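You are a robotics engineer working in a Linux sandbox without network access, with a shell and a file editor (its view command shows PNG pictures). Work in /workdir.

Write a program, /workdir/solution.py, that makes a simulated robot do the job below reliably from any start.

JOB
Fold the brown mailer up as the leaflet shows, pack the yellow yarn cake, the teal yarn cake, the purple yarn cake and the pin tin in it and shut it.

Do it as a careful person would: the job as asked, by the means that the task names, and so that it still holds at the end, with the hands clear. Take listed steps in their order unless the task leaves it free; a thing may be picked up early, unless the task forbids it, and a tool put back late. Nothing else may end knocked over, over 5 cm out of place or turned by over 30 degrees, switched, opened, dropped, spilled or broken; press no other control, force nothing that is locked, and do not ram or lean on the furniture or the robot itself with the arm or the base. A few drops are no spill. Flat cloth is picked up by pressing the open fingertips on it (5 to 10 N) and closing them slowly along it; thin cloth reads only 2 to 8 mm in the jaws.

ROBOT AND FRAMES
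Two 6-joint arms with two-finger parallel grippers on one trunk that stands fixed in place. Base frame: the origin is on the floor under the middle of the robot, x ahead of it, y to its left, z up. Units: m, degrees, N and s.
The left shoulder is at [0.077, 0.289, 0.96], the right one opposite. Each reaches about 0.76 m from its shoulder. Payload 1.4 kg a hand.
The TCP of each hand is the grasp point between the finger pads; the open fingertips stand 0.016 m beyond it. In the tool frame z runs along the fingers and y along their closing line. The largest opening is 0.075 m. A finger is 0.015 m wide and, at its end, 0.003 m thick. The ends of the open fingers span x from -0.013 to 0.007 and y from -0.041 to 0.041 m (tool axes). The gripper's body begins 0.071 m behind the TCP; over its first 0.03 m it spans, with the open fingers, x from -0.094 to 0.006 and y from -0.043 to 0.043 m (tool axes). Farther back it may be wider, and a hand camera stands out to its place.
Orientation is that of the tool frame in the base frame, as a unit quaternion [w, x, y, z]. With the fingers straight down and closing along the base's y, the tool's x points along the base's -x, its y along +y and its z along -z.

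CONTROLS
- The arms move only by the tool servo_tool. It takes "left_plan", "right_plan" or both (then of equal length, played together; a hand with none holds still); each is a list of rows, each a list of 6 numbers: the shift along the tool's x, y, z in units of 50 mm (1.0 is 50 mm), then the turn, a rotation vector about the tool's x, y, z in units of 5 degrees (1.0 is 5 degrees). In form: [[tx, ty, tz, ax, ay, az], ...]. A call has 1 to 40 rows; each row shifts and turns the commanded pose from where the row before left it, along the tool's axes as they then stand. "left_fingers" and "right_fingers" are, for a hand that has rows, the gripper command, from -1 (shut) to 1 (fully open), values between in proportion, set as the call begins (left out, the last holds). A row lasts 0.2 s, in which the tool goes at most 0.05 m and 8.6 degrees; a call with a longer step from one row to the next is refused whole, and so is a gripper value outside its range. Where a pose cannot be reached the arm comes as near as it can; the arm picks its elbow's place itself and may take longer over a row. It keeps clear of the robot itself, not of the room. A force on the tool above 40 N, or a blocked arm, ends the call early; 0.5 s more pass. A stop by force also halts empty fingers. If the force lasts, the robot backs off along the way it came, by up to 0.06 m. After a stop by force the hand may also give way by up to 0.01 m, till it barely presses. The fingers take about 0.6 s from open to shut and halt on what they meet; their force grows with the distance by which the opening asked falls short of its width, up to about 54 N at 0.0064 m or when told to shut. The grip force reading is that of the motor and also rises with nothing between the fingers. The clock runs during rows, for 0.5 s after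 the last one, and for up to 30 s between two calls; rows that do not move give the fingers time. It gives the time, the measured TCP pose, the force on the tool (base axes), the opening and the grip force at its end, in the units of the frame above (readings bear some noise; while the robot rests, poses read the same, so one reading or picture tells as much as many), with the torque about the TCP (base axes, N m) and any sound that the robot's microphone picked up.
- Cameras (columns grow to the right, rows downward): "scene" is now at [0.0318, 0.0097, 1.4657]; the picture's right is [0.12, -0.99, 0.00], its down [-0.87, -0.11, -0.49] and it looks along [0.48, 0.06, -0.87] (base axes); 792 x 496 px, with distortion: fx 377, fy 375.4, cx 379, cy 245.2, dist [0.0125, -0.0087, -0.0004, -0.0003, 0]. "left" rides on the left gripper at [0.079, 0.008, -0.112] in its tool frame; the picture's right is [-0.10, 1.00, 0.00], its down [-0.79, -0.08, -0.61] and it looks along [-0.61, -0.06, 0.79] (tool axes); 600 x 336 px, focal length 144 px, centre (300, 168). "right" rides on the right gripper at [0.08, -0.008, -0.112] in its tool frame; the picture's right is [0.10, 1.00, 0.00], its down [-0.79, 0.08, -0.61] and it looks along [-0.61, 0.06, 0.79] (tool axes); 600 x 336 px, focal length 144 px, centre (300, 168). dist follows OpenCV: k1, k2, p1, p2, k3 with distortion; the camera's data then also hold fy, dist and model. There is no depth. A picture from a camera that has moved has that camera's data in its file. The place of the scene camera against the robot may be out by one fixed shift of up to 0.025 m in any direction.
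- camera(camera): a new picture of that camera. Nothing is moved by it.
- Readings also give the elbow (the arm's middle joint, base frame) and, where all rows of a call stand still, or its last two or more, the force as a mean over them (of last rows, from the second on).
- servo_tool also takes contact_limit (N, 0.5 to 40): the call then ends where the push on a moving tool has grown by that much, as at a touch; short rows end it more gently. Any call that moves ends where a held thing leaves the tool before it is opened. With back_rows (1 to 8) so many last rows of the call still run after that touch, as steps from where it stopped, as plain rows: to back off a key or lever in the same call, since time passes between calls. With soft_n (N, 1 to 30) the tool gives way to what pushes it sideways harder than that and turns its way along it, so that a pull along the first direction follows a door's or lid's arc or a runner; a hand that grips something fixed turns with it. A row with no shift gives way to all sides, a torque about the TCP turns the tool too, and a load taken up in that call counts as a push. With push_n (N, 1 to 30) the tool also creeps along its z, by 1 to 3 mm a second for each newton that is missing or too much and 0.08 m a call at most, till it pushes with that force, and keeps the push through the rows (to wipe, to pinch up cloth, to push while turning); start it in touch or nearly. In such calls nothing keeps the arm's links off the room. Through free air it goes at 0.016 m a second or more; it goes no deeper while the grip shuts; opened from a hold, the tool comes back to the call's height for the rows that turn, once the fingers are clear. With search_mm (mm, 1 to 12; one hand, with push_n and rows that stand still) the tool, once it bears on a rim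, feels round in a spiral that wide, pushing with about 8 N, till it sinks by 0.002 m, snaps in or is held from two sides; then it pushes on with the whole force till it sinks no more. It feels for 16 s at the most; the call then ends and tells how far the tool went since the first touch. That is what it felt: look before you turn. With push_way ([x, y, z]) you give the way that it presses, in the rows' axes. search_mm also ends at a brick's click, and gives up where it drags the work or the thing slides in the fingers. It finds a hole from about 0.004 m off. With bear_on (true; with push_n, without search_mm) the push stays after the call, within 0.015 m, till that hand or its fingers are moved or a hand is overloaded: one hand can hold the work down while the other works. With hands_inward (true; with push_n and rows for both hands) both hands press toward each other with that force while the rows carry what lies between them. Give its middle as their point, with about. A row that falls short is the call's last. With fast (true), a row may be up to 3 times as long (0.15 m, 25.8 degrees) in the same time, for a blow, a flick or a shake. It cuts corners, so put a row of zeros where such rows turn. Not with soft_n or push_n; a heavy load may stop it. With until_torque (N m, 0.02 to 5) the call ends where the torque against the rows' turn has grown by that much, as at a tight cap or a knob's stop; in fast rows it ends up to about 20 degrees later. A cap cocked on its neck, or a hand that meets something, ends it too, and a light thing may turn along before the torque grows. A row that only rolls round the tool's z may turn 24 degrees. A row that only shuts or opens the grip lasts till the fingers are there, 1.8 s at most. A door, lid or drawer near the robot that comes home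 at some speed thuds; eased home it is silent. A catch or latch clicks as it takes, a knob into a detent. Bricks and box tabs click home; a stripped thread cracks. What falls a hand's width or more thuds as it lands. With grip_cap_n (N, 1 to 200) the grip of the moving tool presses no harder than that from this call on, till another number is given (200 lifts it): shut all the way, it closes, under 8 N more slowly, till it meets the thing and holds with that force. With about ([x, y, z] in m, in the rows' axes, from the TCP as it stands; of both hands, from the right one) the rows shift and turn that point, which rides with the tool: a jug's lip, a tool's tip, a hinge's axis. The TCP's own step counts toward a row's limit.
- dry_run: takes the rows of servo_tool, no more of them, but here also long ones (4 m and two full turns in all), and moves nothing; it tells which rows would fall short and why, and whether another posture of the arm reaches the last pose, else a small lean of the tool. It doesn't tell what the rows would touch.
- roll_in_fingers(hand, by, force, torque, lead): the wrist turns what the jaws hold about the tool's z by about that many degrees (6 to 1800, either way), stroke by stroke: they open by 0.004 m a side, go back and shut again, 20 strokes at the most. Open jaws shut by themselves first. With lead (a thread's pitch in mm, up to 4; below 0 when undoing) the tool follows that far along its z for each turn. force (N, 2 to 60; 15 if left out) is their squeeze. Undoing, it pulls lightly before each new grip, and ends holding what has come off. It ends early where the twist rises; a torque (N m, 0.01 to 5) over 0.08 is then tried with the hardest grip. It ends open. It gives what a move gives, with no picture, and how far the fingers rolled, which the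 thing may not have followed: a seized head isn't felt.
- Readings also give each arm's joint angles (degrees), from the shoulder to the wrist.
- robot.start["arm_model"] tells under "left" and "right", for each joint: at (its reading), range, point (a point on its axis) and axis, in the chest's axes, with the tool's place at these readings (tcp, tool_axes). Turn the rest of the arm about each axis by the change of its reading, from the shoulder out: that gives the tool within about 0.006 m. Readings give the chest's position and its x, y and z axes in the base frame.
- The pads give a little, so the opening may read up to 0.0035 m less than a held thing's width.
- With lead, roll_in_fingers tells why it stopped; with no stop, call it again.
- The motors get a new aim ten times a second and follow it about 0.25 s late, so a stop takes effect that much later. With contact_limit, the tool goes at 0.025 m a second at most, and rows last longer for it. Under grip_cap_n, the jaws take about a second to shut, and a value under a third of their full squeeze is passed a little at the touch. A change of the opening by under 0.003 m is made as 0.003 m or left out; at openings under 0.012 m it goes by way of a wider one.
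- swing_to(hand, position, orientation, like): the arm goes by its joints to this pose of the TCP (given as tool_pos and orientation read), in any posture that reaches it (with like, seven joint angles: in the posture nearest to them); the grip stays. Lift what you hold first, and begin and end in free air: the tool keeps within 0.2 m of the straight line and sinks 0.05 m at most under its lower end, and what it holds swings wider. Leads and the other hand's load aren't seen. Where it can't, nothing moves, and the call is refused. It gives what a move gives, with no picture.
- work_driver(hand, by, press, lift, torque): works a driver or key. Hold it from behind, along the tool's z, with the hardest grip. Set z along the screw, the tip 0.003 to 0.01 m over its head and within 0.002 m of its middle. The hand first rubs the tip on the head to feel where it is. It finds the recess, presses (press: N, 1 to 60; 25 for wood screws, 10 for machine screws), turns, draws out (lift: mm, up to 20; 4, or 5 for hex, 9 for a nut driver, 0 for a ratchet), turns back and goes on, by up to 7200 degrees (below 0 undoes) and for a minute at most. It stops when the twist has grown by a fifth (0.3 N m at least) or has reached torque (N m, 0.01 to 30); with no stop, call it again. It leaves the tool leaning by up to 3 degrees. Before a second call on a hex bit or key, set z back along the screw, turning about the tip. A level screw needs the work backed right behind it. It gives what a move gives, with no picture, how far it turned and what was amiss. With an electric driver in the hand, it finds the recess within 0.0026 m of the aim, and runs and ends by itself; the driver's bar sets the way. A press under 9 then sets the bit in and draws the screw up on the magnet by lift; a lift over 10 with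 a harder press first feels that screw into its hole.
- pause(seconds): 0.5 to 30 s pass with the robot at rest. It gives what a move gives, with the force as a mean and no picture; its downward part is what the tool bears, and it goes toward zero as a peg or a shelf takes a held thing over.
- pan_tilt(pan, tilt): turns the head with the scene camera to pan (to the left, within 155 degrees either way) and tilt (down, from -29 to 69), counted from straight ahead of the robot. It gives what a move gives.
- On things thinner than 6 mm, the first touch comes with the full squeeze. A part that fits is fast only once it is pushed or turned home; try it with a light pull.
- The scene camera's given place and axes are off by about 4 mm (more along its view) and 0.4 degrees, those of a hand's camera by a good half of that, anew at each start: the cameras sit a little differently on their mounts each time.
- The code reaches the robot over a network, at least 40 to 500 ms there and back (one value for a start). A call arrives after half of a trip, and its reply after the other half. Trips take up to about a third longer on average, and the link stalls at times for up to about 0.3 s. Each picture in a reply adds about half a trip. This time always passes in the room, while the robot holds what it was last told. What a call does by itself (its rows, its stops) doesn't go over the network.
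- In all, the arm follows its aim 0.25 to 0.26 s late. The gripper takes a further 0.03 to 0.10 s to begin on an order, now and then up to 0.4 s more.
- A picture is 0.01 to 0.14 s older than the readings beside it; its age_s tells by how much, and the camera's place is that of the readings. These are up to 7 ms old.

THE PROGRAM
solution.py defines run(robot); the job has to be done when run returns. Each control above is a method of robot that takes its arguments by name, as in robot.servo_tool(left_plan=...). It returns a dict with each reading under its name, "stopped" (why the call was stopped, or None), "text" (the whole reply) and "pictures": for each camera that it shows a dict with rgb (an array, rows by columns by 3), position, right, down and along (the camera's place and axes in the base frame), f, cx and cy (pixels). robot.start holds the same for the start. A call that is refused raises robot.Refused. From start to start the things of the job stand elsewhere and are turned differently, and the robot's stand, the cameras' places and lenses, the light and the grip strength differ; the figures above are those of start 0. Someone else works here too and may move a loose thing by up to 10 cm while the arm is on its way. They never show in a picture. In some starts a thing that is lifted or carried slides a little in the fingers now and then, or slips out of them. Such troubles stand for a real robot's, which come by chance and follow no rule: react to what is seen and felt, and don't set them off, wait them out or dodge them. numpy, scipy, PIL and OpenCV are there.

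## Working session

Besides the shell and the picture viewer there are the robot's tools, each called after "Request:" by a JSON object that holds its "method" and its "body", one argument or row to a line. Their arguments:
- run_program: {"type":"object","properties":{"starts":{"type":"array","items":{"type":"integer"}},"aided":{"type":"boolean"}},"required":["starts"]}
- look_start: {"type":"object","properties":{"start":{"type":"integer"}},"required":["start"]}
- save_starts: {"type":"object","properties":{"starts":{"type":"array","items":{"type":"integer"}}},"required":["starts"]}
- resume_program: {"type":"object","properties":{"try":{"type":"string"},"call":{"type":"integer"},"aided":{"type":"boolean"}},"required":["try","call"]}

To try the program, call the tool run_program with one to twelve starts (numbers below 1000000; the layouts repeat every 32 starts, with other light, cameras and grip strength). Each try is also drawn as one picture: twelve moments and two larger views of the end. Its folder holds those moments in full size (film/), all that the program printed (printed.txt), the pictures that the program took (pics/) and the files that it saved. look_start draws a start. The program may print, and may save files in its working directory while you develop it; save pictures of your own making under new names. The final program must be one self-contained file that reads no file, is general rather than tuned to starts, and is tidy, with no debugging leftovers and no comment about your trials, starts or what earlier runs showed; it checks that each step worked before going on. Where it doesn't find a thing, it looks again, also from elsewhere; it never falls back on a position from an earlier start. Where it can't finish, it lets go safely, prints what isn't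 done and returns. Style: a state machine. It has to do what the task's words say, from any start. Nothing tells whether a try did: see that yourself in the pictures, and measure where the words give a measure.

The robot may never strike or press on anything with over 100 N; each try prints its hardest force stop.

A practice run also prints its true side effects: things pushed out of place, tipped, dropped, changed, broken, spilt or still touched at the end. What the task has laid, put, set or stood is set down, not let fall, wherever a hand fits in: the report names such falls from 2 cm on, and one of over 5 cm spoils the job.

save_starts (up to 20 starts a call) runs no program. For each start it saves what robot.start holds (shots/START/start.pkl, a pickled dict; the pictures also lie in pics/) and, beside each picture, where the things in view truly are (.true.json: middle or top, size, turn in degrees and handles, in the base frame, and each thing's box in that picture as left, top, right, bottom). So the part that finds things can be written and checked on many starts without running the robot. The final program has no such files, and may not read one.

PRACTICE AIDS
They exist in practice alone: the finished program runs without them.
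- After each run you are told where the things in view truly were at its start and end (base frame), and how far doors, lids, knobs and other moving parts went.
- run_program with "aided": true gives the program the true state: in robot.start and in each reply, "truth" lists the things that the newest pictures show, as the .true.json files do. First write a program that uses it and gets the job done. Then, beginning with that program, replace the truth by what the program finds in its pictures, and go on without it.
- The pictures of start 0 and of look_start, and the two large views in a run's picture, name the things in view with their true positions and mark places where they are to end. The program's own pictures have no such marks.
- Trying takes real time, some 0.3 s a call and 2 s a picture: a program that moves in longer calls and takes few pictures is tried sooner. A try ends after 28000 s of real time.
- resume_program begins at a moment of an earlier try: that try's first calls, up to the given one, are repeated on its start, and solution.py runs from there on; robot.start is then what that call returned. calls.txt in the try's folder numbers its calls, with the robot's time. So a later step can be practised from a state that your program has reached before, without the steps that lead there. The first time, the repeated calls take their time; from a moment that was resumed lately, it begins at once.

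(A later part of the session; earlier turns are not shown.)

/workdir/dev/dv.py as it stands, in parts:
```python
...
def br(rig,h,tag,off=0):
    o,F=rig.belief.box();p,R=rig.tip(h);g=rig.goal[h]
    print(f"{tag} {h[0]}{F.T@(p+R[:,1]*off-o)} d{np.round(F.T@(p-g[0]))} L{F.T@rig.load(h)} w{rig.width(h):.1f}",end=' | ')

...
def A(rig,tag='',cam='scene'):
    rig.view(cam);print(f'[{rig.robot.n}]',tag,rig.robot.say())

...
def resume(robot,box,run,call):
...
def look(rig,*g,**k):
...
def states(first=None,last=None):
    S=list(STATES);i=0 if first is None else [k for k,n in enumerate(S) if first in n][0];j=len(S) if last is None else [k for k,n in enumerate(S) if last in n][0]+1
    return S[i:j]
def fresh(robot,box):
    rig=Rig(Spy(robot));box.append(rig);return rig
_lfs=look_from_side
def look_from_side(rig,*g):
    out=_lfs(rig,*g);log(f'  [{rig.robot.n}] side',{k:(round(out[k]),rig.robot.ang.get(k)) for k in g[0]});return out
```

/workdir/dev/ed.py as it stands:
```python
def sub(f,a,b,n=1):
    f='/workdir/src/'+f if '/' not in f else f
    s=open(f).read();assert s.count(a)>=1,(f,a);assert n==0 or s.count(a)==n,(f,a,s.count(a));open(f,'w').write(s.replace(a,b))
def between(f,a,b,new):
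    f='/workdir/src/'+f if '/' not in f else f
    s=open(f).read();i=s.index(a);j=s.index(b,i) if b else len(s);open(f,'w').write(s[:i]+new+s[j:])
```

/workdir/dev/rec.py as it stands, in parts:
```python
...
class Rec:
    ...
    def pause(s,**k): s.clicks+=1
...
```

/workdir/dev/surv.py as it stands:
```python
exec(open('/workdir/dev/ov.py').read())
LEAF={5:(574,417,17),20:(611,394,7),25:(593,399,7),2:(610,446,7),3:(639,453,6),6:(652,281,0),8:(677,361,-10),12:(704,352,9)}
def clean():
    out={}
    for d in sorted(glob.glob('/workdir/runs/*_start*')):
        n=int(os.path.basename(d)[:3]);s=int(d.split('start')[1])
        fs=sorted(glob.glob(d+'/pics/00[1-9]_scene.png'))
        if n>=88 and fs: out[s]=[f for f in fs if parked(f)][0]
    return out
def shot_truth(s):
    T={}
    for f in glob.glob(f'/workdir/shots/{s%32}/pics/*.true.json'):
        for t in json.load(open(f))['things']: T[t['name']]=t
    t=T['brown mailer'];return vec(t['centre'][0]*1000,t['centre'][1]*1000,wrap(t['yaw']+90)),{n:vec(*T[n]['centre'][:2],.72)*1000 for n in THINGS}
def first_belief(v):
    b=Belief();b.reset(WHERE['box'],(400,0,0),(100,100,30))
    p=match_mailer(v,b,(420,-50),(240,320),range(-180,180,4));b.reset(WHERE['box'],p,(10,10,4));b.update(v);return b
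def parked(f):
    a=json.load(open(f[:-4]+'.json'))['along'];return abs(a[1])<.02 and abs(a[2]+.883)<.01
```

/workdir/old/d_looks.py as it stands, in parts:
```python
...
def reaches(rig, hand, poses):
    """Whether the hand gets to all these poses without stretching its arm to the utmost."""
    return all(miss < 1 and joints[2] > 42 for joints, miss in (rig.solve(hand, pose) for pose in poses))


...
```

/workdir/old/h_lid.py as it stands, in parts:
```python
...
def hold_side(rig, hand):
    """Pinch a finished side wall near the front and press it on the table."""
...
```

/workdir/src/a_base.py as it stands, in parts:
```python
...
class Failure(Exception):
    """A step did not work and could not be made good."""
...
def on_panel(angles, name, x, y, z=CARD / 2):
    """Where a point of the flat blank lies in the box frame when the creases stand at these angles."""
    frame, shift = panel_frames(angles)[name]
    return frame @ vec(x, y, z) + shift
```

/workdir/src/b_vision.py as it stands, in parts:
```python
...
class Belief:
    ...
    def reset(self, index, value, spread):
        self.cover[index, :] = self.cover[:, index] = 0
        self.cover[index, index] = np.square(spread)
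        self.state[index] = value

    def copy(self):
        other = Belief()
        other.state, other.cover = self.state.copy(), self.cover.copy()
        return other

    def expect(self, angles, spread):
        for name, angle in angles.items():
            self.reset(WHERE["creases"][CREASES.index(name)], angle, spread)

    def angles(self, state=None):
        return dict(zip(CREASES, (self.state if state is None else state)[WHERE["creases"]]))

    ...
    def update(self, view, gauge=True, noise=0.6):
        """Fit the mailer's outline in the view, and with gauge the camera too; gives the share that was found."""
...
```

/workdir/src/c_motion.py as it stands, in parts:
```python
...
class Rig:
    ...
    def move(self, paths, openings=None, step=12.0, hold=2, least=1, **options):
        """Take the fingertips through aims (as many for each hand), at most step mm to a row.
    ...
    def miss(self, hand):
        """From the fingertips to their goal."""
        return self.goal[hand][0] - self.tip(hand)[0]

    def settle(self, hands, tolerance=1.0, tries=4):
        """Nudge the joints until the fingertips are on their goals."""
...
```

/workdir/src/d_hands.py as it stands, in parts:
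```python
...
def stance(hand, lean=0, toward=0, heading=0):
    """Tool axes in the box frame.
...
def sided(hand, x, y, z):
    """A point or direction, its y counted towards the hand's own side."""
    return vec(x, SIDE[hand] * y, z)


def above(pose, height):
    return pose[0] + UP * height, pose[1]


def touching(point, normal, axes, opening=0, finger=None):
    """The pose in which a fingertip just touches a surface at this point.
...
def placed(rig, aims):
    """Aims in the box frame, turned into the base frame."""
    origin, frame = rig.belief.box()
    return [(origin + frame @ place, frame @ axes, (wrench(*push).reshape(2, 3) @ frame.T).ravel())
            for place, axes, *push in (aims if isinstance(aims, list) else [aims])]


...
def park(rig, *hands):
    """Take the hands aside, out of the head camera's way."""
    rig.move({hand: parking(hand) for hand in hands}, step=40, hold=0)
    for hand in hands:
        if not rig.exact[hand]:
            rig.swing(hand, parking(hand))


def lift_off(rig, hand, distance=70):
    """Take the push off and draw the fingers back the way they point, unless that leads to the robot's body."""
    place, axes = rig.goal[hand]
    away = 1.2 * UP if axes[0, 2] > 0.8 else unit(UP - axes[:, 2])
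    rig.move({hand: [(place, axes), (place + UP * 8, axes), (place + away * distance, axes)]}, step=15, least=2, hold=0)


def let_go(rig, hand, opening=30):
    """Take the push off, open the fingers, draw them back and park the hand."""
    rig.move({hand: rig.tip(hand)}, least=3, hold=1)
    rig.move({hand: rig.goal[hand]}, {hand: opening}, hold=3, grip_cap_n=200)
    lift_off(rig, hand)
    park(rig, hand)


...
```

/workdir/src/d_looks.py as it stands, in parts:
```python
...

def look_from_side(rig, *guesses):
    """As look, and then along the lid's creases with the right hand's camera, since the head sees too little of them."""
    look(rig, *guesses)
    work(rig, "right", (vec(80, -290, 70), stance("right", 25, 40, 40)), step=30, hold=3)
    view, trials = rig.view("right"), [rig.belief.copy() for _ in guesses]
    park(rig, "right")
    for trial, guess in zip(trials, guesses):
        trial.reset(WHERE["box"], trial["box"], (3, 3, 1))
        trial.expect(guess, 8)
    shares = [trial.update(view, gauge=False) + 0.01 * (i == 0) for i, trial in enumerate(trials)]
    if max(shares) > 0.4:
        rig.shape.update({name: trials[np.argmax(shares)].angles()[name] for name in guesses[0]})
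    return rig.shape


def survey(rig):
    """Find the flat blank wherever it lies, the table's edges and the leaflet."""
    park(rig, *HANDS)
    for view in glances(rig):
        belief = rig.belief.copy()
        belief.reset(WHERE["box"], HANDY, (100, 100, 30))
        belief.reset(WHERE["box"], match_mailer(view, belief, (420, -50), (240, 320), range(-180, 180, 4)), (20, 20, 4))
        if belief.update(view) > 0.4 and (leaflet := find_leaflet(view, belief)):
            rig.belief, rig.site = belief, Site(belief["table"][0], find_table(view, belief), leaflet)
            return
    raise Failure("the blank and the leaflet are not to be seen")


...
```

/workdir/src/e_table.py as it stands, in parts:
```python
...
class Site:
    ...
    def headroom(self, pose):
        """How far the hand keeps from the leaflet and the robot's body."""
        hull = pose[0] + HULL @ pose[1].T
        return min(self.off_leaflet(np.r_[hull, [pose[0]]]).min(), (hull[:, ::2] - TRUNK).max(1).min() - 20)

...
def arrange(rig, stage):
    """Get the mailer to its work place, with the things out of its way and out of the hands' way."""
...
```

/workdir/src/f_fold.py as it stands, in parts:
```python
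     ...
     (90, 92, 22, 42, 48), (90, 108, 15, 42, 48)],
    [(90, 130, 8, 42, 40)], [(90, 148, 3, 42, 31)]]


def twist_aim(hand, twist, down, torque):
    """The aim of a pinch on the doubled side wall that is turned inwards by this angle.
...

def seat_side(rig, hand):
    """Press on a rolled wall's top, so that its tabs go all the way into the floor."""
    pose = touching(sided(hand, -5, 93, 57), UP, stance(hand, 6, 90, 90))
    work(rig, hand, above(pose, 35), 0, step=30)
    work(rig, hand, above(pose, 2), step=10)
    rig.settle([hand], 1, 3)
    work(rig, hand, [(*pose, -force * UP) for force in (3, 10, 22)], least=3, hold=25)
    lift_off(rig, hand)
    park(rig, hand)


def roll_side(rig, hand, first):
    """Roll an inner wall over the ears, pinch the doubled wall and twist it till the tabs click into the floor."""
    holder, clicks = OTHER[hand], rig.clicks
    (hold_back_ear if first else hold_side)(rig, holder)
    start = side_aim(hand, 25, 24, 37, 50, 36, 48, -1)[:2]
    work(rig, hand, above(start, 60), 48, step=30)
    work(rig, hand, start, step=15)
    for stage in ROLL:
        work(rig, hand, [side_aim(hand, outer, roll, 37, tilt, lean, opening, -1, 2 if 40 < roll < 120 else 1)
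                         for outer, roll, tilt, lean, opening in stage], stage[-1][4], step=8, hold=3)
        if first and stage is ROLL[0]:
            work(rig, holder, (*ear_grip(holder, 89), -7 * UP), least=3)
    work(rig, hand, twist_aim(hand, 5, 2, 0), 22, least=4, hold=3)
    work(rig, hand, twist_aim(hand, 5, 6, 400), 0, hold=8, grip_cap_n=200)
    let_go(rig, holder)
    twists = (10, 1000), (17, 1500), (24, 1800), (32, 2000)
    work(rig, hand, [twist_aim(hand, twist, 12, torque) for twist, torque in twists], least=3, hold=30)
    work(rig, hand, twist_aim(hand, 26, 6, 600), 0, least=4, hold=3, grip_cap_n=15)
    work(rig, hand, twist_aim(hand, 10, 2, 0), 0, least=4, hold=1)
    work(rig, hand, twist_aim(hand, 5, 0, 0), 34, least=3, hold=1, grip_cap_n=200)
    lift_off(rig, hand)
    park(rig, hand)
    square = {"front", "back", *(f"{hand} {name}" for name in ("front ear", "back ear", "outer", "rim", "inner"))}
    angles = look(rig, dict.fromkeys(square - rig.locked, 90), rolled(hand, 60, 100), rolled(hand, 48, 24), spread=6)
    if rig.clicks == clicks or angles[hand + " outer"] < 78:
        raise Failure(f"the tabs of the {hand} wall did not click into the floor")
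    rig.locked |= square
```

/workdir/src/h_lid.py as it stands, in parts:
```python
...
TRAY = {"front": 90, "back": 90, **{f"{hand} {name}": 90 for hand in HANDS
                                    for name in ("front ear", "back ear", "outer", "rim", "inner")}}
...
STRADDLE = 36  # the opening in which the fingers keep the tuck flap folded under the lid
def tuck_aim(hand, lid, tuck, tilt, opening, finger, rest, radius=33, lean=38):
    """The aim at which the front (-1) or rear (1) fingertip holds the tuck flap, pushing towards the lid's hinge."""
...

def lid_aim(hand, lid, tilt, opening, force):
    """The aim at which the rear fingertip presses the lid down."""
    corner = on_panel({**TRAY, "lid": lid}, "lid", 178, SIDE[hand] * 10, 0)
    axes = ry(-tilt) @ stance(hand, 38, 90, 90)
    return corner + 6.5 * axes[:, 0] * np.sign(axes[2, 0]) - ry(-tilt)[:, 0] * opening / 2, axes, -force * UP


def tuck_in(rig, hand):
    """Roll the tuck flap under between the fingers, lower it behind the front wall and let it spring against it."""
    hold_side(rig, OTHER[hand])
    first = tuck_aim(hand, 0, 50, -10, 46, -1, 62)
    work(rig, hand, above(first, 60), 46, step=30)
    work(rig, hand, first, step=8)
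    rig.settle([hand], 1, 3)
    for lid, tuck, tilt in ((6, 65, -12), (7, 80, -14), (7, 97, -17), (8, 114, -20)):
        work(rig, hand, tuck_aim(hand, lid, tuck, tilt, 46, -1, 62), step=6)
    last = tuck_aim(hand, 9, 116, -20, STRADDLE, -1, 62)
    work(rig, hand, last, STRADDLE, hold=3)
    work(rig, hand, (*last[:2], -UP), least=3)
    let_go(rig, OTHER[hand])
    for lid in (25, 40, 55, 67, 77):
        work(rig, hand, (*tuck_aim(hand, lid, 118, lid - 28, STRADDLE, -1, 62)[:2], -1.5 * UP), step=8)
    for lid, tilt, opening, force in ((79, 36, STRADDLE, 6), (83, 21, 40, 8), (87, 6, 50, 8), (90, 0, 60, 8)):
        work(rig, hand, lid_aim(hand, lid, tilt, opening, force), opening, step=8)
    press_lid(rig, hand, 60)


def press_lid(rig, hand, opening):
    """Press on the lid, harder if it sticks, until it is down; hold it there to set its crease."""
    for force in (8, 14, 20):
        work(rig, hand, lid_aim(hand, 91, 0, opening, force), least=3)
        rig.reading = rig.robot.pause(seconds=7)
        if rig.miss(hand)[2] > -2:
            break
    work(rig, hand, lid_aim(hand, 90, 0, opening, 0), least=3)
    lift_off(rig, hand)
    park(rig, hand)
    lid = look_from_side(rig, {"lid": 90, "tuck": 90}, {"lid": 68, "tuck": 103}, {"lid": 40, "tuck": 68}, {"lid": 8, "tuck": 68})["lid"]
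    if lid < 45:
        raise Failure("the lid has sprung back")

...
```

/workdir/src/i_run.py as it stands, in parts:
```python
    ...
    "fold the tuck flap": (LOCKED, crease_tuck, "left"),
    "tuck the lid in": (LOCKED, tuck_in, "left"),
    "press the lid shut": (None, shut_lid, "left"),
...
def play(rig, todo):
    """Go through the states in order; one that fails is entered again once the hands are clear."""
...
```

```bash
cd /workdir; cut -c1-200 runs/101_start12/log.txt | paste - - | head -60; python3 dev/mont.py 101 2 1.4 right:-2:
```

```text
  [603] box[399. -16.  -1.] e[ 0.3 -1.1 -0.1] Lo:90/90 Lr:89/90 Li:90/90 Lw:0/-3 Ro:90/90 Rr:77/90 Ri:102/90 Rw:10/11 front:?/90 back:?/90 Lfe:?/90 Lbe:?/90 Rfe:?/90 Rbe:?/90	 r[ -6.  -90.8  92.1] d[-1.  2. -1.] L[ 0.3 -0.1 -0.8] w0.0
[605]  box[399. -16.  -1.] front:89 back:90 Lr:89 Li:90 Ro:90 Rr:77 Ri:102 Rw:10	 r[ -7.6 -92.3  58.6] d[-3.  1. -1.] L[ 0.3 -0.2 -1. ] w0.0
[607]  box[399. -16.  -1.] 	 r[ -9.  -91.9  51.6] d[-4.  1. -6.] L[ -0.3  -0.4 -19.9] w0.0
[611]  box[399. -16.  -1.] Ro:90 Rr:82 Ri:99	  [614] box[399. -16.  -1.] e[ 0.4 -1.1 -0.2] Rr:80/90 Ri:99/90
[614] t1450 >> fold the left wing	  [633] box[399. -15.  -1.] e[ 0.5 -1.6 -0.4] Lw:85/86
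  [634] box[399. -15.  -1.] e[ 0.4 -1.7 -0.4]	[634] t1500 >> fold the right wing
  [655] box[399. -16.  -1.] e[ 0.5 -1.1 -0. ] Rw:88/90	  [656] box[399. -16.  -1.] e[ 0.5 -1.2 -0. ]
[656] t1554 >> fold the tuck flap	  [664] box[399. -15.  -1.] e[-1.1 -1.2  0.5] front:90/90 back:90/90 Ri:100/90
  [685] box[398. -15.   0.] e[ 0.5 -1.3 -0.4] tuck:62/63 Rr:79/90	  [688] side {'tuck': (63, 62.4)}
The mailer is folded, packed and shut.	  [689] box[398. -15.   0.] e[ 0.6 -1.3 -0.4] Lfe:90/90
[689] t1630 >> tuck the lid in	 r[-14.2 -91.8 121.8] d[1. 3. 1.] L[ 0.2 -0.2  0.4] w29.7
[691]  box[398. -15.   0.] lid:1 tuck:62 Lw:85 Ro:90 Rr:79 Ri:100 Rw:88	 r[ -9.1 -94.1  38.5] d[-2.  1. -3.] L[ 2.8  0.3 -2.5] w29.7
[693]  box[398. -15.   0.] Lfe:90	 r[ -6.2 -93.6  42.2] d[1. 1. 1.] L[-0.4 -0.1 -0.1] w8.8
[698]  box[399. -12.   0.] Ri:102	 r[ -8.  -92.6  39.7] d[-1.  2. -1.] L[-0.2 -0.3 -7. ] w8.8
[700]  box[398. -12.   0.] 	  [701] box[398. -12.   0.] e[-0.6 -1.7 -0.3]
 l[ 52.3   3.4 239.3] d[-1. -1. -2.] L[-0.1  0.4  0.6] w46.2	[703]  box[398. -12.   0.] 
 l[ 50.1   4.3 180.1] d[-3. -1. -1.] L[0.1 0.5 0.8] w46.2	[705]  box[398. -12.   0.] 
 l[ 35.8   5.9 168.6] d[ 0.  1. -1.] L[-0.6 -0.  -0.6] w46.2	[710]  box[398. -12.   0.] lid:6 tuck:67
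 l[ 32.6   5.6 155.5] d[ 1.  1. -4.] L[-0.2  0.3 -0.5] w46.2	[712]  box[398. -12.   0.] tuck:85
 l[ 33.5   6.2 147.1] d[ 1.  1. -2.] L[ 0.6  0.1 -2.3] w46.5	[714]  box[398. -12.   0.] tuck:97
 l[ 36.6   6.3 134.1] d[ 3.  1. -4.] L[ 1.1  0.1 -4.3] w46.5	[716]  box[398. -12.   0.] tuck:116
 l[ 34.5   7.3 130. ] d[ 6.  2. -8.] L[ 0.8  0.2 -3. ] w36.0	[718]  box[398. -12.   0.] tuck:128
 l[ 32.1   6.3 135. ] d[ 4.  1. -3.] L[-0.7 -0.   0.2] w36.0	[720]  box[398. -12.   0.] tuck:122
   ![722] stopped in row 3 (left hand): the held thing left the tool; the commanded pose is now the measured one ['stopped in row 3 (left hand): the held thing left the tool; the commanded pose is now	 l[  5.2   7.  132.1] d[-2.  2.  5.] L[ 1.  -1.9 -4.3] w35.7
[728]  box[385. -11.   0.] back:92 lid:13 tuck:120 Lo:90 Rr:77	 l[-10.7   6.2 118.7] d[-1.  1.  7.] L[ 1.9 -2.5 -5.5] w35.7
[730]  box[385. -11.   0.] lid:26 tuck:125	 l[-25.2   5.6  98.2] d[-2.  1.  5.] L[ 4.1 -3.4 -6.6] w36.0
[732]  box[385. -11.   0.] lid:43 tuck:128 Lw:87	 l[-31.3   2.8  78. ] d[-2. -2.  1.] L[ 1.5 -0.5 -2.8] w36.0
[734]  box[389. -14.   0.] lid:59	 l[-33.7   2.8  64.1] d[-2. -2.  2.] L[ 1.5 -0.6 -2.6] w36.0
[736]  box[390. -15.   0.] lid:70 Lw:88	 l[-33.1   2.4  65.5] d[-1. -3.  3.] L[ 2.5 -1.7 -9.2] w36.4
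[738]  box[394. -15.  -1.] tuck:121	 l[-39.5   7.1  56.5] d[-3.  2. -5.] L[-1.5  1.5 -5.1] w40.6
[740]  box[391. -10.  -1.] front:87 back:90 lid:83 tuck:108	 l[-40.7  10.6  56.2] d[ 1.  6. -5.] L[-1.9  0.9 -4. ] w50.8
[742]  box[383.  -4.   2.] t2 back:89 lid:89 tuck:97	 l[-43.5  12.4  54.6] d[ 4.  8. -5.] L[-2.   0.7 -3.7] w59.5
[744]  box[379.  -2.   3.] lid:92 tuck:88	 l[-43.7  12.1  54.5] d[ 3.  7. -4.] L[-1.1 -0.6 -6.1] w59.2
[746]  box[379.  -2.   3.] back:90	 l[-44.1   5.4  61.5] d[3. 1. 2.] L[-0.  -0.8 -0.3] w59.8
[749]  box[377.  -2.   3.] front:89	  [753] box[377.  -2.   3.] e[ 0.2 -1.6 -0.1] Lw:89/86 Rr:77/90 Ri:102/90 lid:?/48 tuck:?/68
 r[  79.1 -291.2   68.3] d[-1. -1. -2.] L[ 0.6  0.4 -1.4] w29.7	[755]  box[377.  -2.   3.] 
  [757] side {'lid': (89, 91.5), 'tuck': (90, 87.9)}	[757] t1737 >> press the lid shut
The mailer is folded, packed and shut.	END call 757
/workdir/runs/101_start12 (1680, 470) 2
```

View /workdir/dev/m.png

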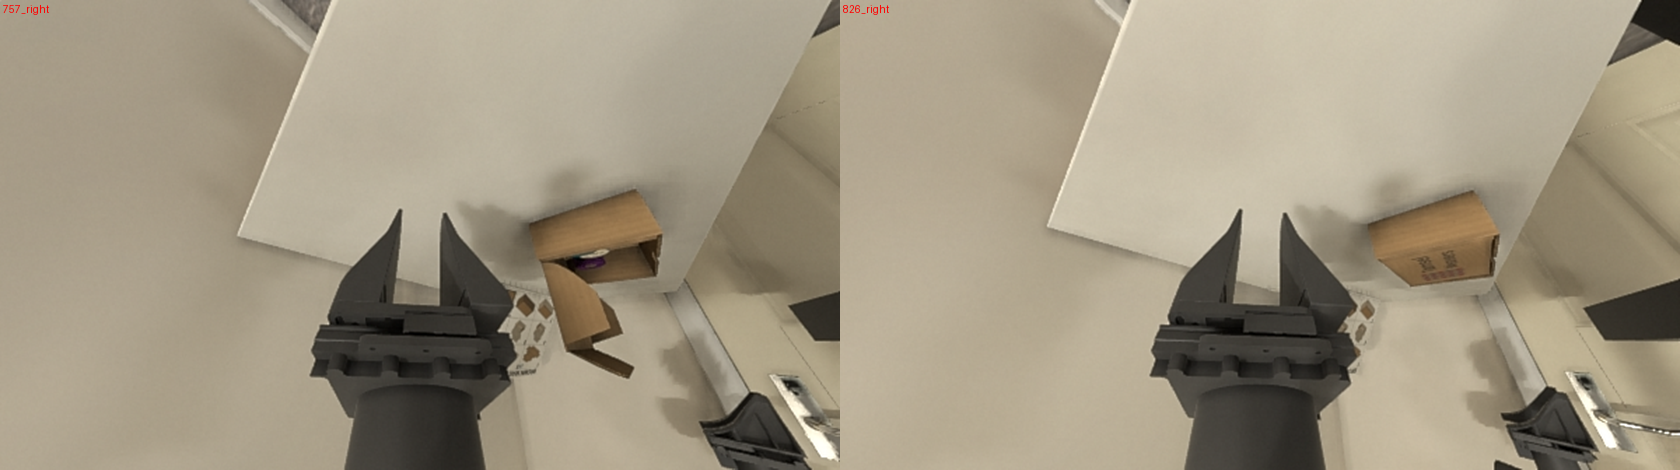

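```bash
cd /workdir; python3 - <<'E'
exec(open('/workdir/dev/ed.py').read())
between('h_lid.py','def lid_aim(',None,'''def lid_aim(hand, lid, tilt, opening, force):
    """The aim at which the rear fingertip presses the lid down."""
    corner = on_panel({**TRAY, "lid": lid}, "lid", 178, SIDE[hand] * 10, 0)
    axes = ry(-tilt) @ stance(hand, 38, 90, 90)
    return corner + 6.5 * axes[:, 0] * np.sign(axes[2, 0]) - ry(-tilt)[:, 0] * opening / 2, axes, -force * UP


def lid_angle(rig):
    """Look how far the lid is down."""
    guesses = ({"lid": lid, "tuck": tuck} for lid, tuck in ((90, 90), (68, 103), (45, 68), (22, 68), (2, 64)))
    return look_from_side(rig, *guesses)["lid"]


def press_lid(rig, hand, opening):
    """Press on the lid, harder if it sticks, until it is down; hold it there to set its crease."""
    for force in (8, 14, 20):
        work(rig, hand, lid_aim(hand, 91, -6, opening, force), least=3)
        rig.reading = rig.robot.pause(seconds=7)
        if rig.miss(hand)[2] > -2:
            break
    work(rig, hand, lid_aim(hand, 90, -6, opening, 0), least=3)
    lift_off(rig, hand)
    park(rig, hand)


def tuck_in(rig, hand):
    """Roll the tuck flap under between the fingers, lower it behind the front wall and let it spring against it."""
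    rest = lid_angle(rig)
    if rest > 55 and rig.shape["tuck"] > 84:
        return
    if rest > 32:
        raise Failure("the lid hangs too low for the fingers to roll its tuck flap under")
    arrange(rig, LOCKED)
    hold_side(rig, OTHER[hand])
    first = tuck_aim(hand, rest, 50, rest - 10, 46, -1, 62)
    work(rig, hand, above(first, 60), 46, step=30)
    work(rig, hand, first, step=8)
    rig.settle([hand], 1, 3)
    for lid, tuck, tilt in ((6, 65, -12), (7, 80, -14), (7, 97, -17), (8, 114, -20)):
        work(rig, hand, tuck_aim(hand, rest + lid, tuck, rest + tilt, 46, -1, 62), step=6)
    last = tuck_aim(hand, rest + 9, 116, rest - 20, STRADDLE, -1, 62)
    work(rig, hand, last, STRADDLE, hold=3)
    work(rig, hand, (*last[:2], -UP), least=3)
    let_go(rig, OTHER[hand])
    work(rig, hand, [(*tuck_aim(hand, lid, 118, lid - 28, STRADDLE, -1, 62)[:2], -1.5 * UP)
                     for lid in (max(25, rest + 10), 42, 55, 67, 77)], step=8)
    for lid, tilt, opening in ((79, 36, STRADDLE), (82, 20, 37), (84, 0, 39), (88, -6, 54)):
        work(rig, hand, lid_aim(hand, lid, tilt, opening, 6), opening, step=8)
    press_lid(rig, hand, 54)
    if lid_angle(rig) < 55 or rig.shape["tuck"] < 84:
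        raise Failure("the tuck flap did not go in behind the front wall")


def shut_lid(rig, hand):
    """Press the lid again if it still stands proud of the walls."""
    if rig.shape["lid"] < 85:
        touch = lid_aim(hand, rig.shape["lid"], -6, 0, 0)
        work(rig, hand, above(touch, 40), 0, step=30)
        work(rig, hand, touch, step=8)
        press_lid(rig, hand, 0)
        if lid_angle(rig) < 85:
            raise Failure(f"the lid stands at {rig.shape['lid']:.0f} degrees only")
''')
between('d_looks.py','def look_from_side(','def survey(','''def look_from_side(rig, *guesses):
    """As look, and then along the lid's creases with a hand's camera, since the head sees too little of them."""
    look(rig, *guesses)
    for hand in HANDS[::-1]:
        pose = placed(rig, (sided(hand, 80, 290, 70), stance(hand, 25, 40, 40)))[0][:2]
        if rig.site.headroom(pose) < 0 or not reaches(rig, hand, [pose]):
            continue
        rig.move({hand: pose}, step=30, hold=3)
        view, trials = rig.view(hand), [rig.belief.copy() for _ in guesses]
        park(rig, hand)
        for trial, guess in zip(trials, guesses):
            trial.reset(WHERE["box"], trial["box"], (3, 3, 1))
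            trial.expect(guess, 8)
        shares = [trial.update(view, gauge=False) + 0.01 * (i == 0) for i, trial in enumerate(trials)]
        if max(shares) > 0.4:
            rig.shape.update({name: trials[np.argmax(shares)].angles()[name] for name in guesses[0]})
            return rig.shape
    raise Failure("the mailer is not to be seen from its side")


''')
sub('i_run.py','"tuck the lid in": (LOCKED,','"tuck the lid in": (None,')
E
cat > solution.py <<'E'
exec(open('/workdir/dev/dv.py').read())
_work=work
def work(rig,hand,aims,opening=None,**o):
    _work(rig,hand,aims,opening,**o)
    if SEE: br(rig,hand,'');A(rig,'')
@dev
def run(robot,box):
    global SEE
    rig=resume(robot,box,96,602);SEE=False;hand='right'
    look(rig)
    pose = touching(sided(hand, -5, 93, 57), UP, stance(hand, 6, 90, 90))
    work(rig, hand, above(pose, 35), 0, step=30)
    work(rig, hand, above(pose, 2), step=10)
    rig.settle([hand], 1, 3)
    SEE=True
    work(rig, hand, [(*pose, -force * UP) for force in (3, 10, 22)], least=3, hold=5)
    work(rig, hand, (*pose, -22 * UP), least=3, hold=30)
    work(rig, hand, (*pose, -33 * UP), least=3, hold=5)
    work(rig, hand, (*pose, -33 * UP), least=3, hold=30)
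    lift_off(rig, hand);park(rig,hand);look(rig);SEE=False
    work(rig,hand,above(twist_aim(hand,0,0,0),50),24,step=30)
    work(rig,hand,twist_aim(hand,0,0,0),24,step=10);rig.settle([hand],1,3)
    SEE=True
    work(rig, hand, twist_aim(hand, 5, 2, 0), 22, least=4, hold=3)
    work(rig, hand, twist_aim(hand, 5, 6, 400), 0, hold=8, grip_cap_n=200)
    for twist, torque in (10, 1000), (17, 1500), (24, 1800), (32, 2000):
        work(rig, hand, twist_aim(hand, twist, 12, torque), least=3, hold=5)
    work(rig, hand, twist_aim(hand, twist, 12, torque), least=3, hold=25)
    work(rig, hand, twist_aim(hand, 26, 6, 600), 0, least=4, hold=3, grip_cap_n=15)
    work(rig, hand, twist_aim(hand, 10, 2, 0), 0, least=4, hold=1)
    work(rig, hand, twist_aim(hand, 5, 0, 0), 24, least=3, hold=1, grip_cap_n=200)
    lift_off(rig, hand);park(rig,hand);look(rig)
E
```

```text
(no output)
```

Request:
{"method": "resume_program", "body": {
  "try": "096_start12",
  "call": 602,
  "aided": true
}}

```text
start 12: the program ran to its end; ended at 1512 s after 44 calls; force stops 0; side effects: none; picture: runs/102_start12/film.png
truly, at the start (base frame, m): brown mailer middle [0.384, -0.015, 0.721], turned -78.0 degrees; yellow yarn cake middle [0.503, -0.303, 0.734], turned 29.0 degrees; brown mailer inside top [0.388, -0.015, 0.723], turned -78.0 degrees; teal yarn cake middle [0.309, -0.266, 0.734], turned -35.0 degrees; purple yarn cake middle [0.41, 0.251, 0.734], turned -152.0 degrees; pin tin middle [0.492, 0.182, 0.73], turned 15.0 degrees; brown mailer right front ear middle [0.33, -0.147, 0.721], turned to -0.0 degrees (shut 90.0, open 0.0); brown mailer right wall top middle [0.415, -0.167, 0.721], turned to 0.0 degrees (shut 90.0, open 0.0); brown mailer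 right inner wall middle [0.421, -0.196, 0.721], turned to 0.0 degrees (shut 90.0, open 0.0); brown mailer right outer wall middle [0.409, -0.138, 0.721], turned to -0.0 degrees (shut 90.0, open 0.0); brown mailer right back ear middle [0.485, -0.116, 0.721], turned to 0.0 degrees (shut 90.0, open 0.0); brown mailer front wall middle [0.305, -0.031, 0.721], turned to 0.0 degrees (shut 90.0, open 0.0); brown mailer back wall middle [0.463, 0.001, 0.721], turned to -0.0 degrees (shut 90.0, open 0.0); brown mailer right lid wing middle [0.562, -0.087, 0.721], turned to 0.0 degrees (shut 90.0, open 0.0); brown mailer lid middle [0.54, 0.016, 0.721], turned to -0.0 degrees (shut 90.0, open 0.0); brown mailer left front ear middle [0.283, 0.085, 0.721], turned to -0.0 degrees (shut 90.0, open 0.0)
truly, at the end (base frame, m): brown mailer middle [0.398, -0.016, 0.721], turned -90.0 degrees; yellow yarn cake middle [0.396, -0.071, 0.737], turned 75.0 degrees; brown mailer inside top [0.402, -0.016, 0.723], turned -90.0 degrees; teal yarn cake middle [0.413, -0.033, 0.737], turned -8.0 degrees; purple yarn cake middle [0.414, 0.052, 0.737], turned 173.0 degrees; pin tin middle [0.402, 0.01, 0.733], turned -20.0 degrees; brown mailer right lid wing middle [0.448, -0.122, 0.828], turned to 10.5 degrees (shut 90.0, open 0.0); brown mailer right wall top middle [0.398, -0.111, 0.774], turned to 92.0 degrees (shut 90.0, open 0.0); brown mailer right outer wall middle [0.398, -0.114, 0.748], turned to 89.5 degrees (shut 90.0, open 0.0); brown mailer right inner wall middle [0.398, -0.107, 0.748], turned to 87.2 degrees (shut 90.0, open 0.0); brown mailer left lid wing middle [0.453, 0.09, 0.828], turned to 0.0 degrees (shut 90.0, open 0.0); brown mailer left wall top middle [0.398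, 0.079, 0.775], turned to 88.7 degrees (shut 90.0, open 0.0); brown mailer left outer wall middle [0.398, 0.083, 0.748], turned to 89.5 degrees (shut 90.0, open 0.0); brown mailer left inner wall middle [0.398, 0.075, 0.749], turned to 90.5 degrees (shut 90.0, open 0.0); brown mailer tuck flap middle [0.453, -0.016, 0.902], turned to 0.0 degrees (shut 90.0, open 0.0); brown mailer lid middle [0.452, -0.016, 0.827], turned to -0.6 degrees (shut 90.0, open 0.0)
truly, parts that move: brown mailer right front ear turns from 90 (shut) to 0 (open) degrees: -0 at the start, -0 to -0 on the way, -0 at the end; brown mailer right wall top turns from 90 (shut) to 0 (open) degrees: 0 at the start, 0 to 94.1 on the way, 92 at the end; brown mailer right inner wall turns from 90 (shut) to 0 (open) degrees: 0 at the start, 0 to 101.9 on the way, 87.2 at the end; brown mailer right outer wall turns from 90 (shut) to 0 (open) degrees: -0 at the start, -0 to 90.5 on the way, 89.5 at the end; brown mailer right back ear turns from 90 (shut) to 0 (open) degrees: 0 at the start, 0 to 0 on the way, 0 at the end; brown mailer front wall turns from 90 (shut) to 0 (open) degrees: 0 at the start, 0 to 89.6 on the way, 89.6 at the end; brown mailer back wall turns from 90 (shut) to 0 (open) degrees: -0 at the start, -0 to 90.2 on the way, 90.2 at the end; brown mailer right lid wing turns from 90 (shut) to 0 (open) degrees: 0 at the start, 0 to 10.5 on the way, 10.5 at the end
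END call 646
```

```bash
cd /workdir; cut -c1-200 runs/102_start12/log.txt | paste - - | head -60
```

```text
  [603] box[399. -16.  -1.] e[ 0.3 -1.1 -0.1] Lo:90/90 Lr:89/90 Li:90/90 Lw:0/-3 Ro:90/90 Rr:77/90 Ri:102/90 Rw:10/11 front:?/90 back:?/90 Lfe:?/90 Lbe:?/90 Rfe:?/90 Rbe:?/90	 r[ -9.9 -91.5  51.4] d[-5.  1. -6.] L[ -0.2  -0.5 -19.9] w0.0
[609]  box[399. -16.  -1.] front:89 back:90 Lr:89 Li:90 Ro:90 Rr:81 Ri:99 Rw:10	 r[-10.  -92.2  51.4] d[-5.  1. -6.] L[ -0.2  -0.7 -18.8] w0.0
[611]  box[399. -16.  -1.] 	 r[-13.2 -93.7  47.4] d[ -8.  -1. -10.] L[ -0.8  -0.7 -28.4] w0.0
[613]  box[399. -16.  -1.] Rr:83 Ri:98	 r[-12.9 -93.7  48.3] d[-8. -1. -9.] L[ -0.6  -0.9 -28.5] w0.0
[615]  box[399. -16.  -1.] Ro:90	  [618] box[399. -16.  -1.] e[ 0.4 -1.2 -0.2] Rr:82/90 Ri:97/90
 r[ -8.2 -97.2  28.6] d[-8. -1. -7.] L[ 0.5 -0.3 -0.7] w21.0	[625]  box[399. -16.  -1.] 
 r[ -7.7 -92.9  28.2] d[-8.  3. -7.] L[-1.1 -2.8 -1.9] w9.5	[627]  box[399. -13.   0.] t1 Ro:90 Rr:80 Ri:100
 r[ -9.9 -94.5  25.6] d[-10.   2.  -9.] L[-4.3 -5.3 -0.6] w10.9	[629]  box[399. -12.   0.] Rr:85 Ri:96
 r[ -7.9 -95.3  27. ] d[-8.  3. -7.] L[-5.1 -6.3 -0.2] w14.0	[631]  box[400. -12.   1.] t1 Rr:94 Ri:86
 r[ -7.3 -96.2  26.8] d[-7.  3. -7.] L[-5.3 -6.4  0.3] w17.5	[633]  box[401. -12.   1.] t1 
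 r[ -7.1 -96.9  28. ] d[-7.  4. -4.] L[-4.7 -6.5  0.2] w21.3	[635]  box[400. -11.   1.] t1 
 r[ -6.  -96.6  27.2] d[-6.  4. -5.] L[-4.6 -6.4 -0.1] w21.7	[637]  box[401. -10.   1.] t1 
 r[ -6.8 -99.6  27.9] d[-7.  0. -5.] L[ 0.3 -2.5 -4.7] w21.3	[639]  box[398. -15.   0.] 
 r[ -7.7 -98.6  29.4] d[-8. -2. -5.] L[ 0.9 -0.1 -1.5] w12.6	[641]  box[398. -16.   0.] 
 r[ -2.9 -94.8  33.4] d[-3.  1. -2.] L[ 1.6 -0.1 -2.8] w24.1	[643]  box[398. -16.   0.] Ro:90 Rr:92
  [646] box[398. -16.   0.] e[ 0.2 -1.2 -0.3] Rr:92/90 Ri:87/90	END call 646
```

```bash
cd /workdir; python3 - <<'E'
exec(open('/workdir/dev/ed.py').read())
between('f_fold.py','def seat_side(','def roll_side(','')
between('f_fold.py','    work(rig, hand, twist_aim(hand, 5, 2, 0), 22, least=4, hold=3)','    work(rig, hand, twist_aim(hand, 5, 0, 0), 34','''    for grip in range(3):
        if grip > 1 and rig.clicks > clicks:
            break
        work(rig, hand, twist_aim(hand, 5, 2, 0), 22, least=4, hold=3, grip_cap_n=200)
        work(rig, hand, twist_aim(hand, 5, 6, 400), 0, hold=8)
        if not grip:
            let_go(rig, holder)
        work(rig, hand, [twist_aim(hand, twist, 12, torque) for twist, torque in TWISTS], least=3, hold=8 if grip else 25)
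        work(rig, hand, twist_aim(hand, 26, 6, 600), 0, least=4, hold=3, grip_cap_n=15)
        work(rig, hand, twist_aim(hand, 10, 2, 0), 0, least=4, hold=1)
''')
sub('f_fold.py','''    [(90, 130, 8, 42, 40)], [(90, 148, 3, 42, 31)]]
''','''    [(90, 130, 8, 42, 40)], [(90, 148, 3, 42, 31)]]
TWISTS = (10, 1000), (17, 1500), (24, 1800), (32, 2000)  # the pinch's turn, and its torque (N mm)
''')
sub('f_fold.py','''    """Roll an inner wall over the ears, pinch the doubled wall and twist it till the tabs click into the floor."""''','''    """Roll an inner wall over the ears, pinch the doubled wall and twist it till the tabs click into the floor.

    A second grip and twist then drives them all the way in.
    """''')
E
cat > solution.py <<'E'
exec(open('/workdir/dev/dv.py').read())
@dev
def run(robot,box):
    play(fresh(robot,box),states())
E
sed -n '/^def roll_side/,$p' src/f_fold.py; cat dev/t9.py; python3 dev/t9.py | cut -c1-200
```

```text
def roll_side(rig, hand, first):
    """Roll an inner wall over the ears, pinch the doubled wall and twist it till the tabs click into the floor.

    A second grip and twist then drives them all the way in.
    """
    holder, clicks = OTHER[hand], rig.clicks
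    (hold_back_ear if first else hold_side)(rig, holder)
    start = side_aim(hand, 25, 24, 37, 50, 36, 48, -1)[:2]
    work(rig, hand, above(start, 60), 48, step=30)
    work(rig, hand, start, step=15)
    for stage in ROLL:
        work(rig, hand, [side_aim(hand, outer, roll, 37, tilt, lean, opening, -1, 2 if 40 < roll < 120 else 1)
                         for outer, roll, tilt, lean, opening in stage], stage[-1][4], step=8, hold=3)
        if first and stage is ROLL[0]:
            work(rig, holder, (*ear_grip(holder, 89), -7 * UP), least=3)
    for grip in range(3):
        if grip > 1 and rig.clicks > clicks:
            break
        work(rig, hand, twist_aim(hand, 5, 2, 0), 22, least=4, hold=3, grip_cap_n=200)
        work(rig, hand, twist_aim(hand, 5, 6, 400), 0, hold=8)
        if not grip:
            let_go(rig, holder)
        work(rig, hand, [twist_aim(hand, twist, 12, torque) for twist, torque in TWISTS], least=3, hold=8 if grip else 25)
        work(rig, hand, twist_aim(hand, 26, 6, 600), 0, least=4, hold=3, grip_cap_n=15)
        work(rig, hand, twist_aim(hand, 10, 2, 0), 0, least=4, hold=1)
    work(rig, hand, twist_aim(hand, 5, 0, 0), 34, least=3, hold=1, grip_cap_n=200)
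    lift_off(rig, hand)
    park(rig, hand)
    square = {"front", "back", *(f"{hand} {name}" for name in ("front ear", "back ear", "outer", "rim", "inner"))}
    angles = look(rig, dict.fromkeys(square - rig.locked, 90), rolled(hand, 60, 100), rolled(hand, 48, 24), spread=6)
    if rig.clicks == clicks or angles[hand + " outer"] < 78:
        raise Failure(f"the tabs of the {hand} wall did not click into the floor")
    rig.locked |= square
exec(open('/workdir/dev/surv.py').read())
L=pickle.load(open('/workdir/dev/layouts.pkl','rb'))
for k,(pl,it,lf,ed,pic) in sorted(L.items()):
    s=Site(720,ed,lf);print(k,np.round(pl),'flat',s.work_place(True)[:2],'tray',s.work_place(False)[:2],'edges',np.round(ed),'leaf',np.round(lf[0][:2]),round(lf[1]))
0 [440. -56.  -3.] flat [390. -20.] tray [390. -20.] edges [ 324. -396.] leaf [602. 132.] -4
1 [ 445. -104.   -3.] flat [390. -20.] tray [390. -20.] edges [ 276. -446.] leaf [607.  99.] -2
2 [289. -13. -10.] flat [390. -20.] tray [390. -20.] edges [ 200. -346.] leaf [538. 228.] 7
3 [320. 105.   4.] flat [390. -20.] tray [390. -20.] edges [ 228. -296.] leaf [566. 238.] 6
4 [390. -33. -18.] flat [390. -20.] tray [390. -20.] edges [ 274. -446.] leaf [609. 114.] 0
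5 [305.   3.   7.] flat [390. -20.] tray [390. -20.] edges [ 206. -346.] leaf [546. 185.] 16
6 [ 436. -224.   95.] flat [390. -20.] tray [390. -75.] edges [ 226. -498.] leaf [555.  70.] 0
7 [476. -74.   0.] flat [390. -20.] tray [390. -20.] edges [ 278. -396.] leaf [637. 186.] 4
8 [ 488. -113.  116.] flat [390. -20.] tray [390. -20.] edges [ 274. -396.] leaf [546. 178.] -10
9 [499.   0. 104.] flat [390. -20.] tray [390. -20.] edges [ 272. -346.] leaf [634. 216.] -2
10 [461. -19. -16.] flat [390. -20.] tray [390. -20.] edges [ 274. -398.] leaf [595. 178.] -6
11 [385. -40. -49.] flat [390. -20.] tray [375. -25.] edges [ 222. -446.] leaf [595.  73.] 6
12 [384. -15.  12.] flat [390. -20.] tray [390. -20.] edges [ 278 -396] leaf [642. 130.] 9
13 [434. -90. -90.] flat [390. -20.] tray [ 390. -105.] edges [ 198. -496.] leaf [533.  42.] 0
14 [375.  47. -16.] flat [390. -20.] tray [390. -20.] edges [ 202. -346.] leaf [482. 181.] -4
15 [414. -38.  13.] flat [390. -20.] tray [390. -20.] edges [ 278. -396.] leaf [619. 137.] 16
16 [334.  -5.   3.] flat [390. -20.] tray [390. -20.] edges [ 200. -394.] leaf [539. 160.] 6
17 [338. -87. -15.] flat [390. -20.] tray [390. -20.] edges [ 226. -446.] leaf [538. 137.] -2
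18 [301. -89. -10.] flat [390. -20.] tray [390. -20.] edges [ 206. -396.] leaf [521. 142.] 0
19 [ 516. -100. -115.] flat [390. -20.] tray [390. -20.] edges [ 274. -448.] leaf [641. 148.] 0
20 [325.  73.  -1.] flat [390. -20.] tray [390. -20.] edges [ 200. -346.] leaf [543. 175.] 8
21 [ 438. -264.   75.] flat [390. -20.] tray [355. -20.] edges [ 276. -496.] leaf [653. -21.] 17
22 [ 409. -106.   19.] flat [390. -20.] tray [390. -60.] edges [ 224. -446.] leaf [549.  86.] -4
23 [ 349. -102.   -6.] flat [390. -20.] tray [390. -55.] edges [ 228. -496.] leaf [510. 106.] -12
24 [396. -44.  25.] flat [390. -20.] tray [390. -20.] edges [ 276. -446.] leaf [628.  85.] 2
25 [364. -82. 135.] flat [390. -20.] tray [390. -20.] edges [ 202. -346.] leaf [525. 179.] 8
26 [439. -34.  -5.] flat [390. -20.] tray [390. -20.] edges [ 276. -396.] leaf [551. 199.] -2
27 [ 338. -255.   86.] flat [380. -20.] tray [390. -55.] edges [ 200. -446.] leaf [489. 103.] -2
28 [336.   4.  10.] flat [390. -20.] tray [390. -20.] edges [ 224. -396.] leaf [587. 188.] 0
29 [406. -74.   8.] flat [390. -20.] tray [390. -25.] edges [ 226. -446.] leaf [571. 121.] -2
30 [464.  81. -65.] flat [390. -20.] tray [390. -20.] edges [ 274. -298.] leaf [636. 235.] 16
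31 [481. 110. -37.] flat [392. -20.] tray [395. -20.] edges [ 326. -296.] leaf [655. 219.] -2
```

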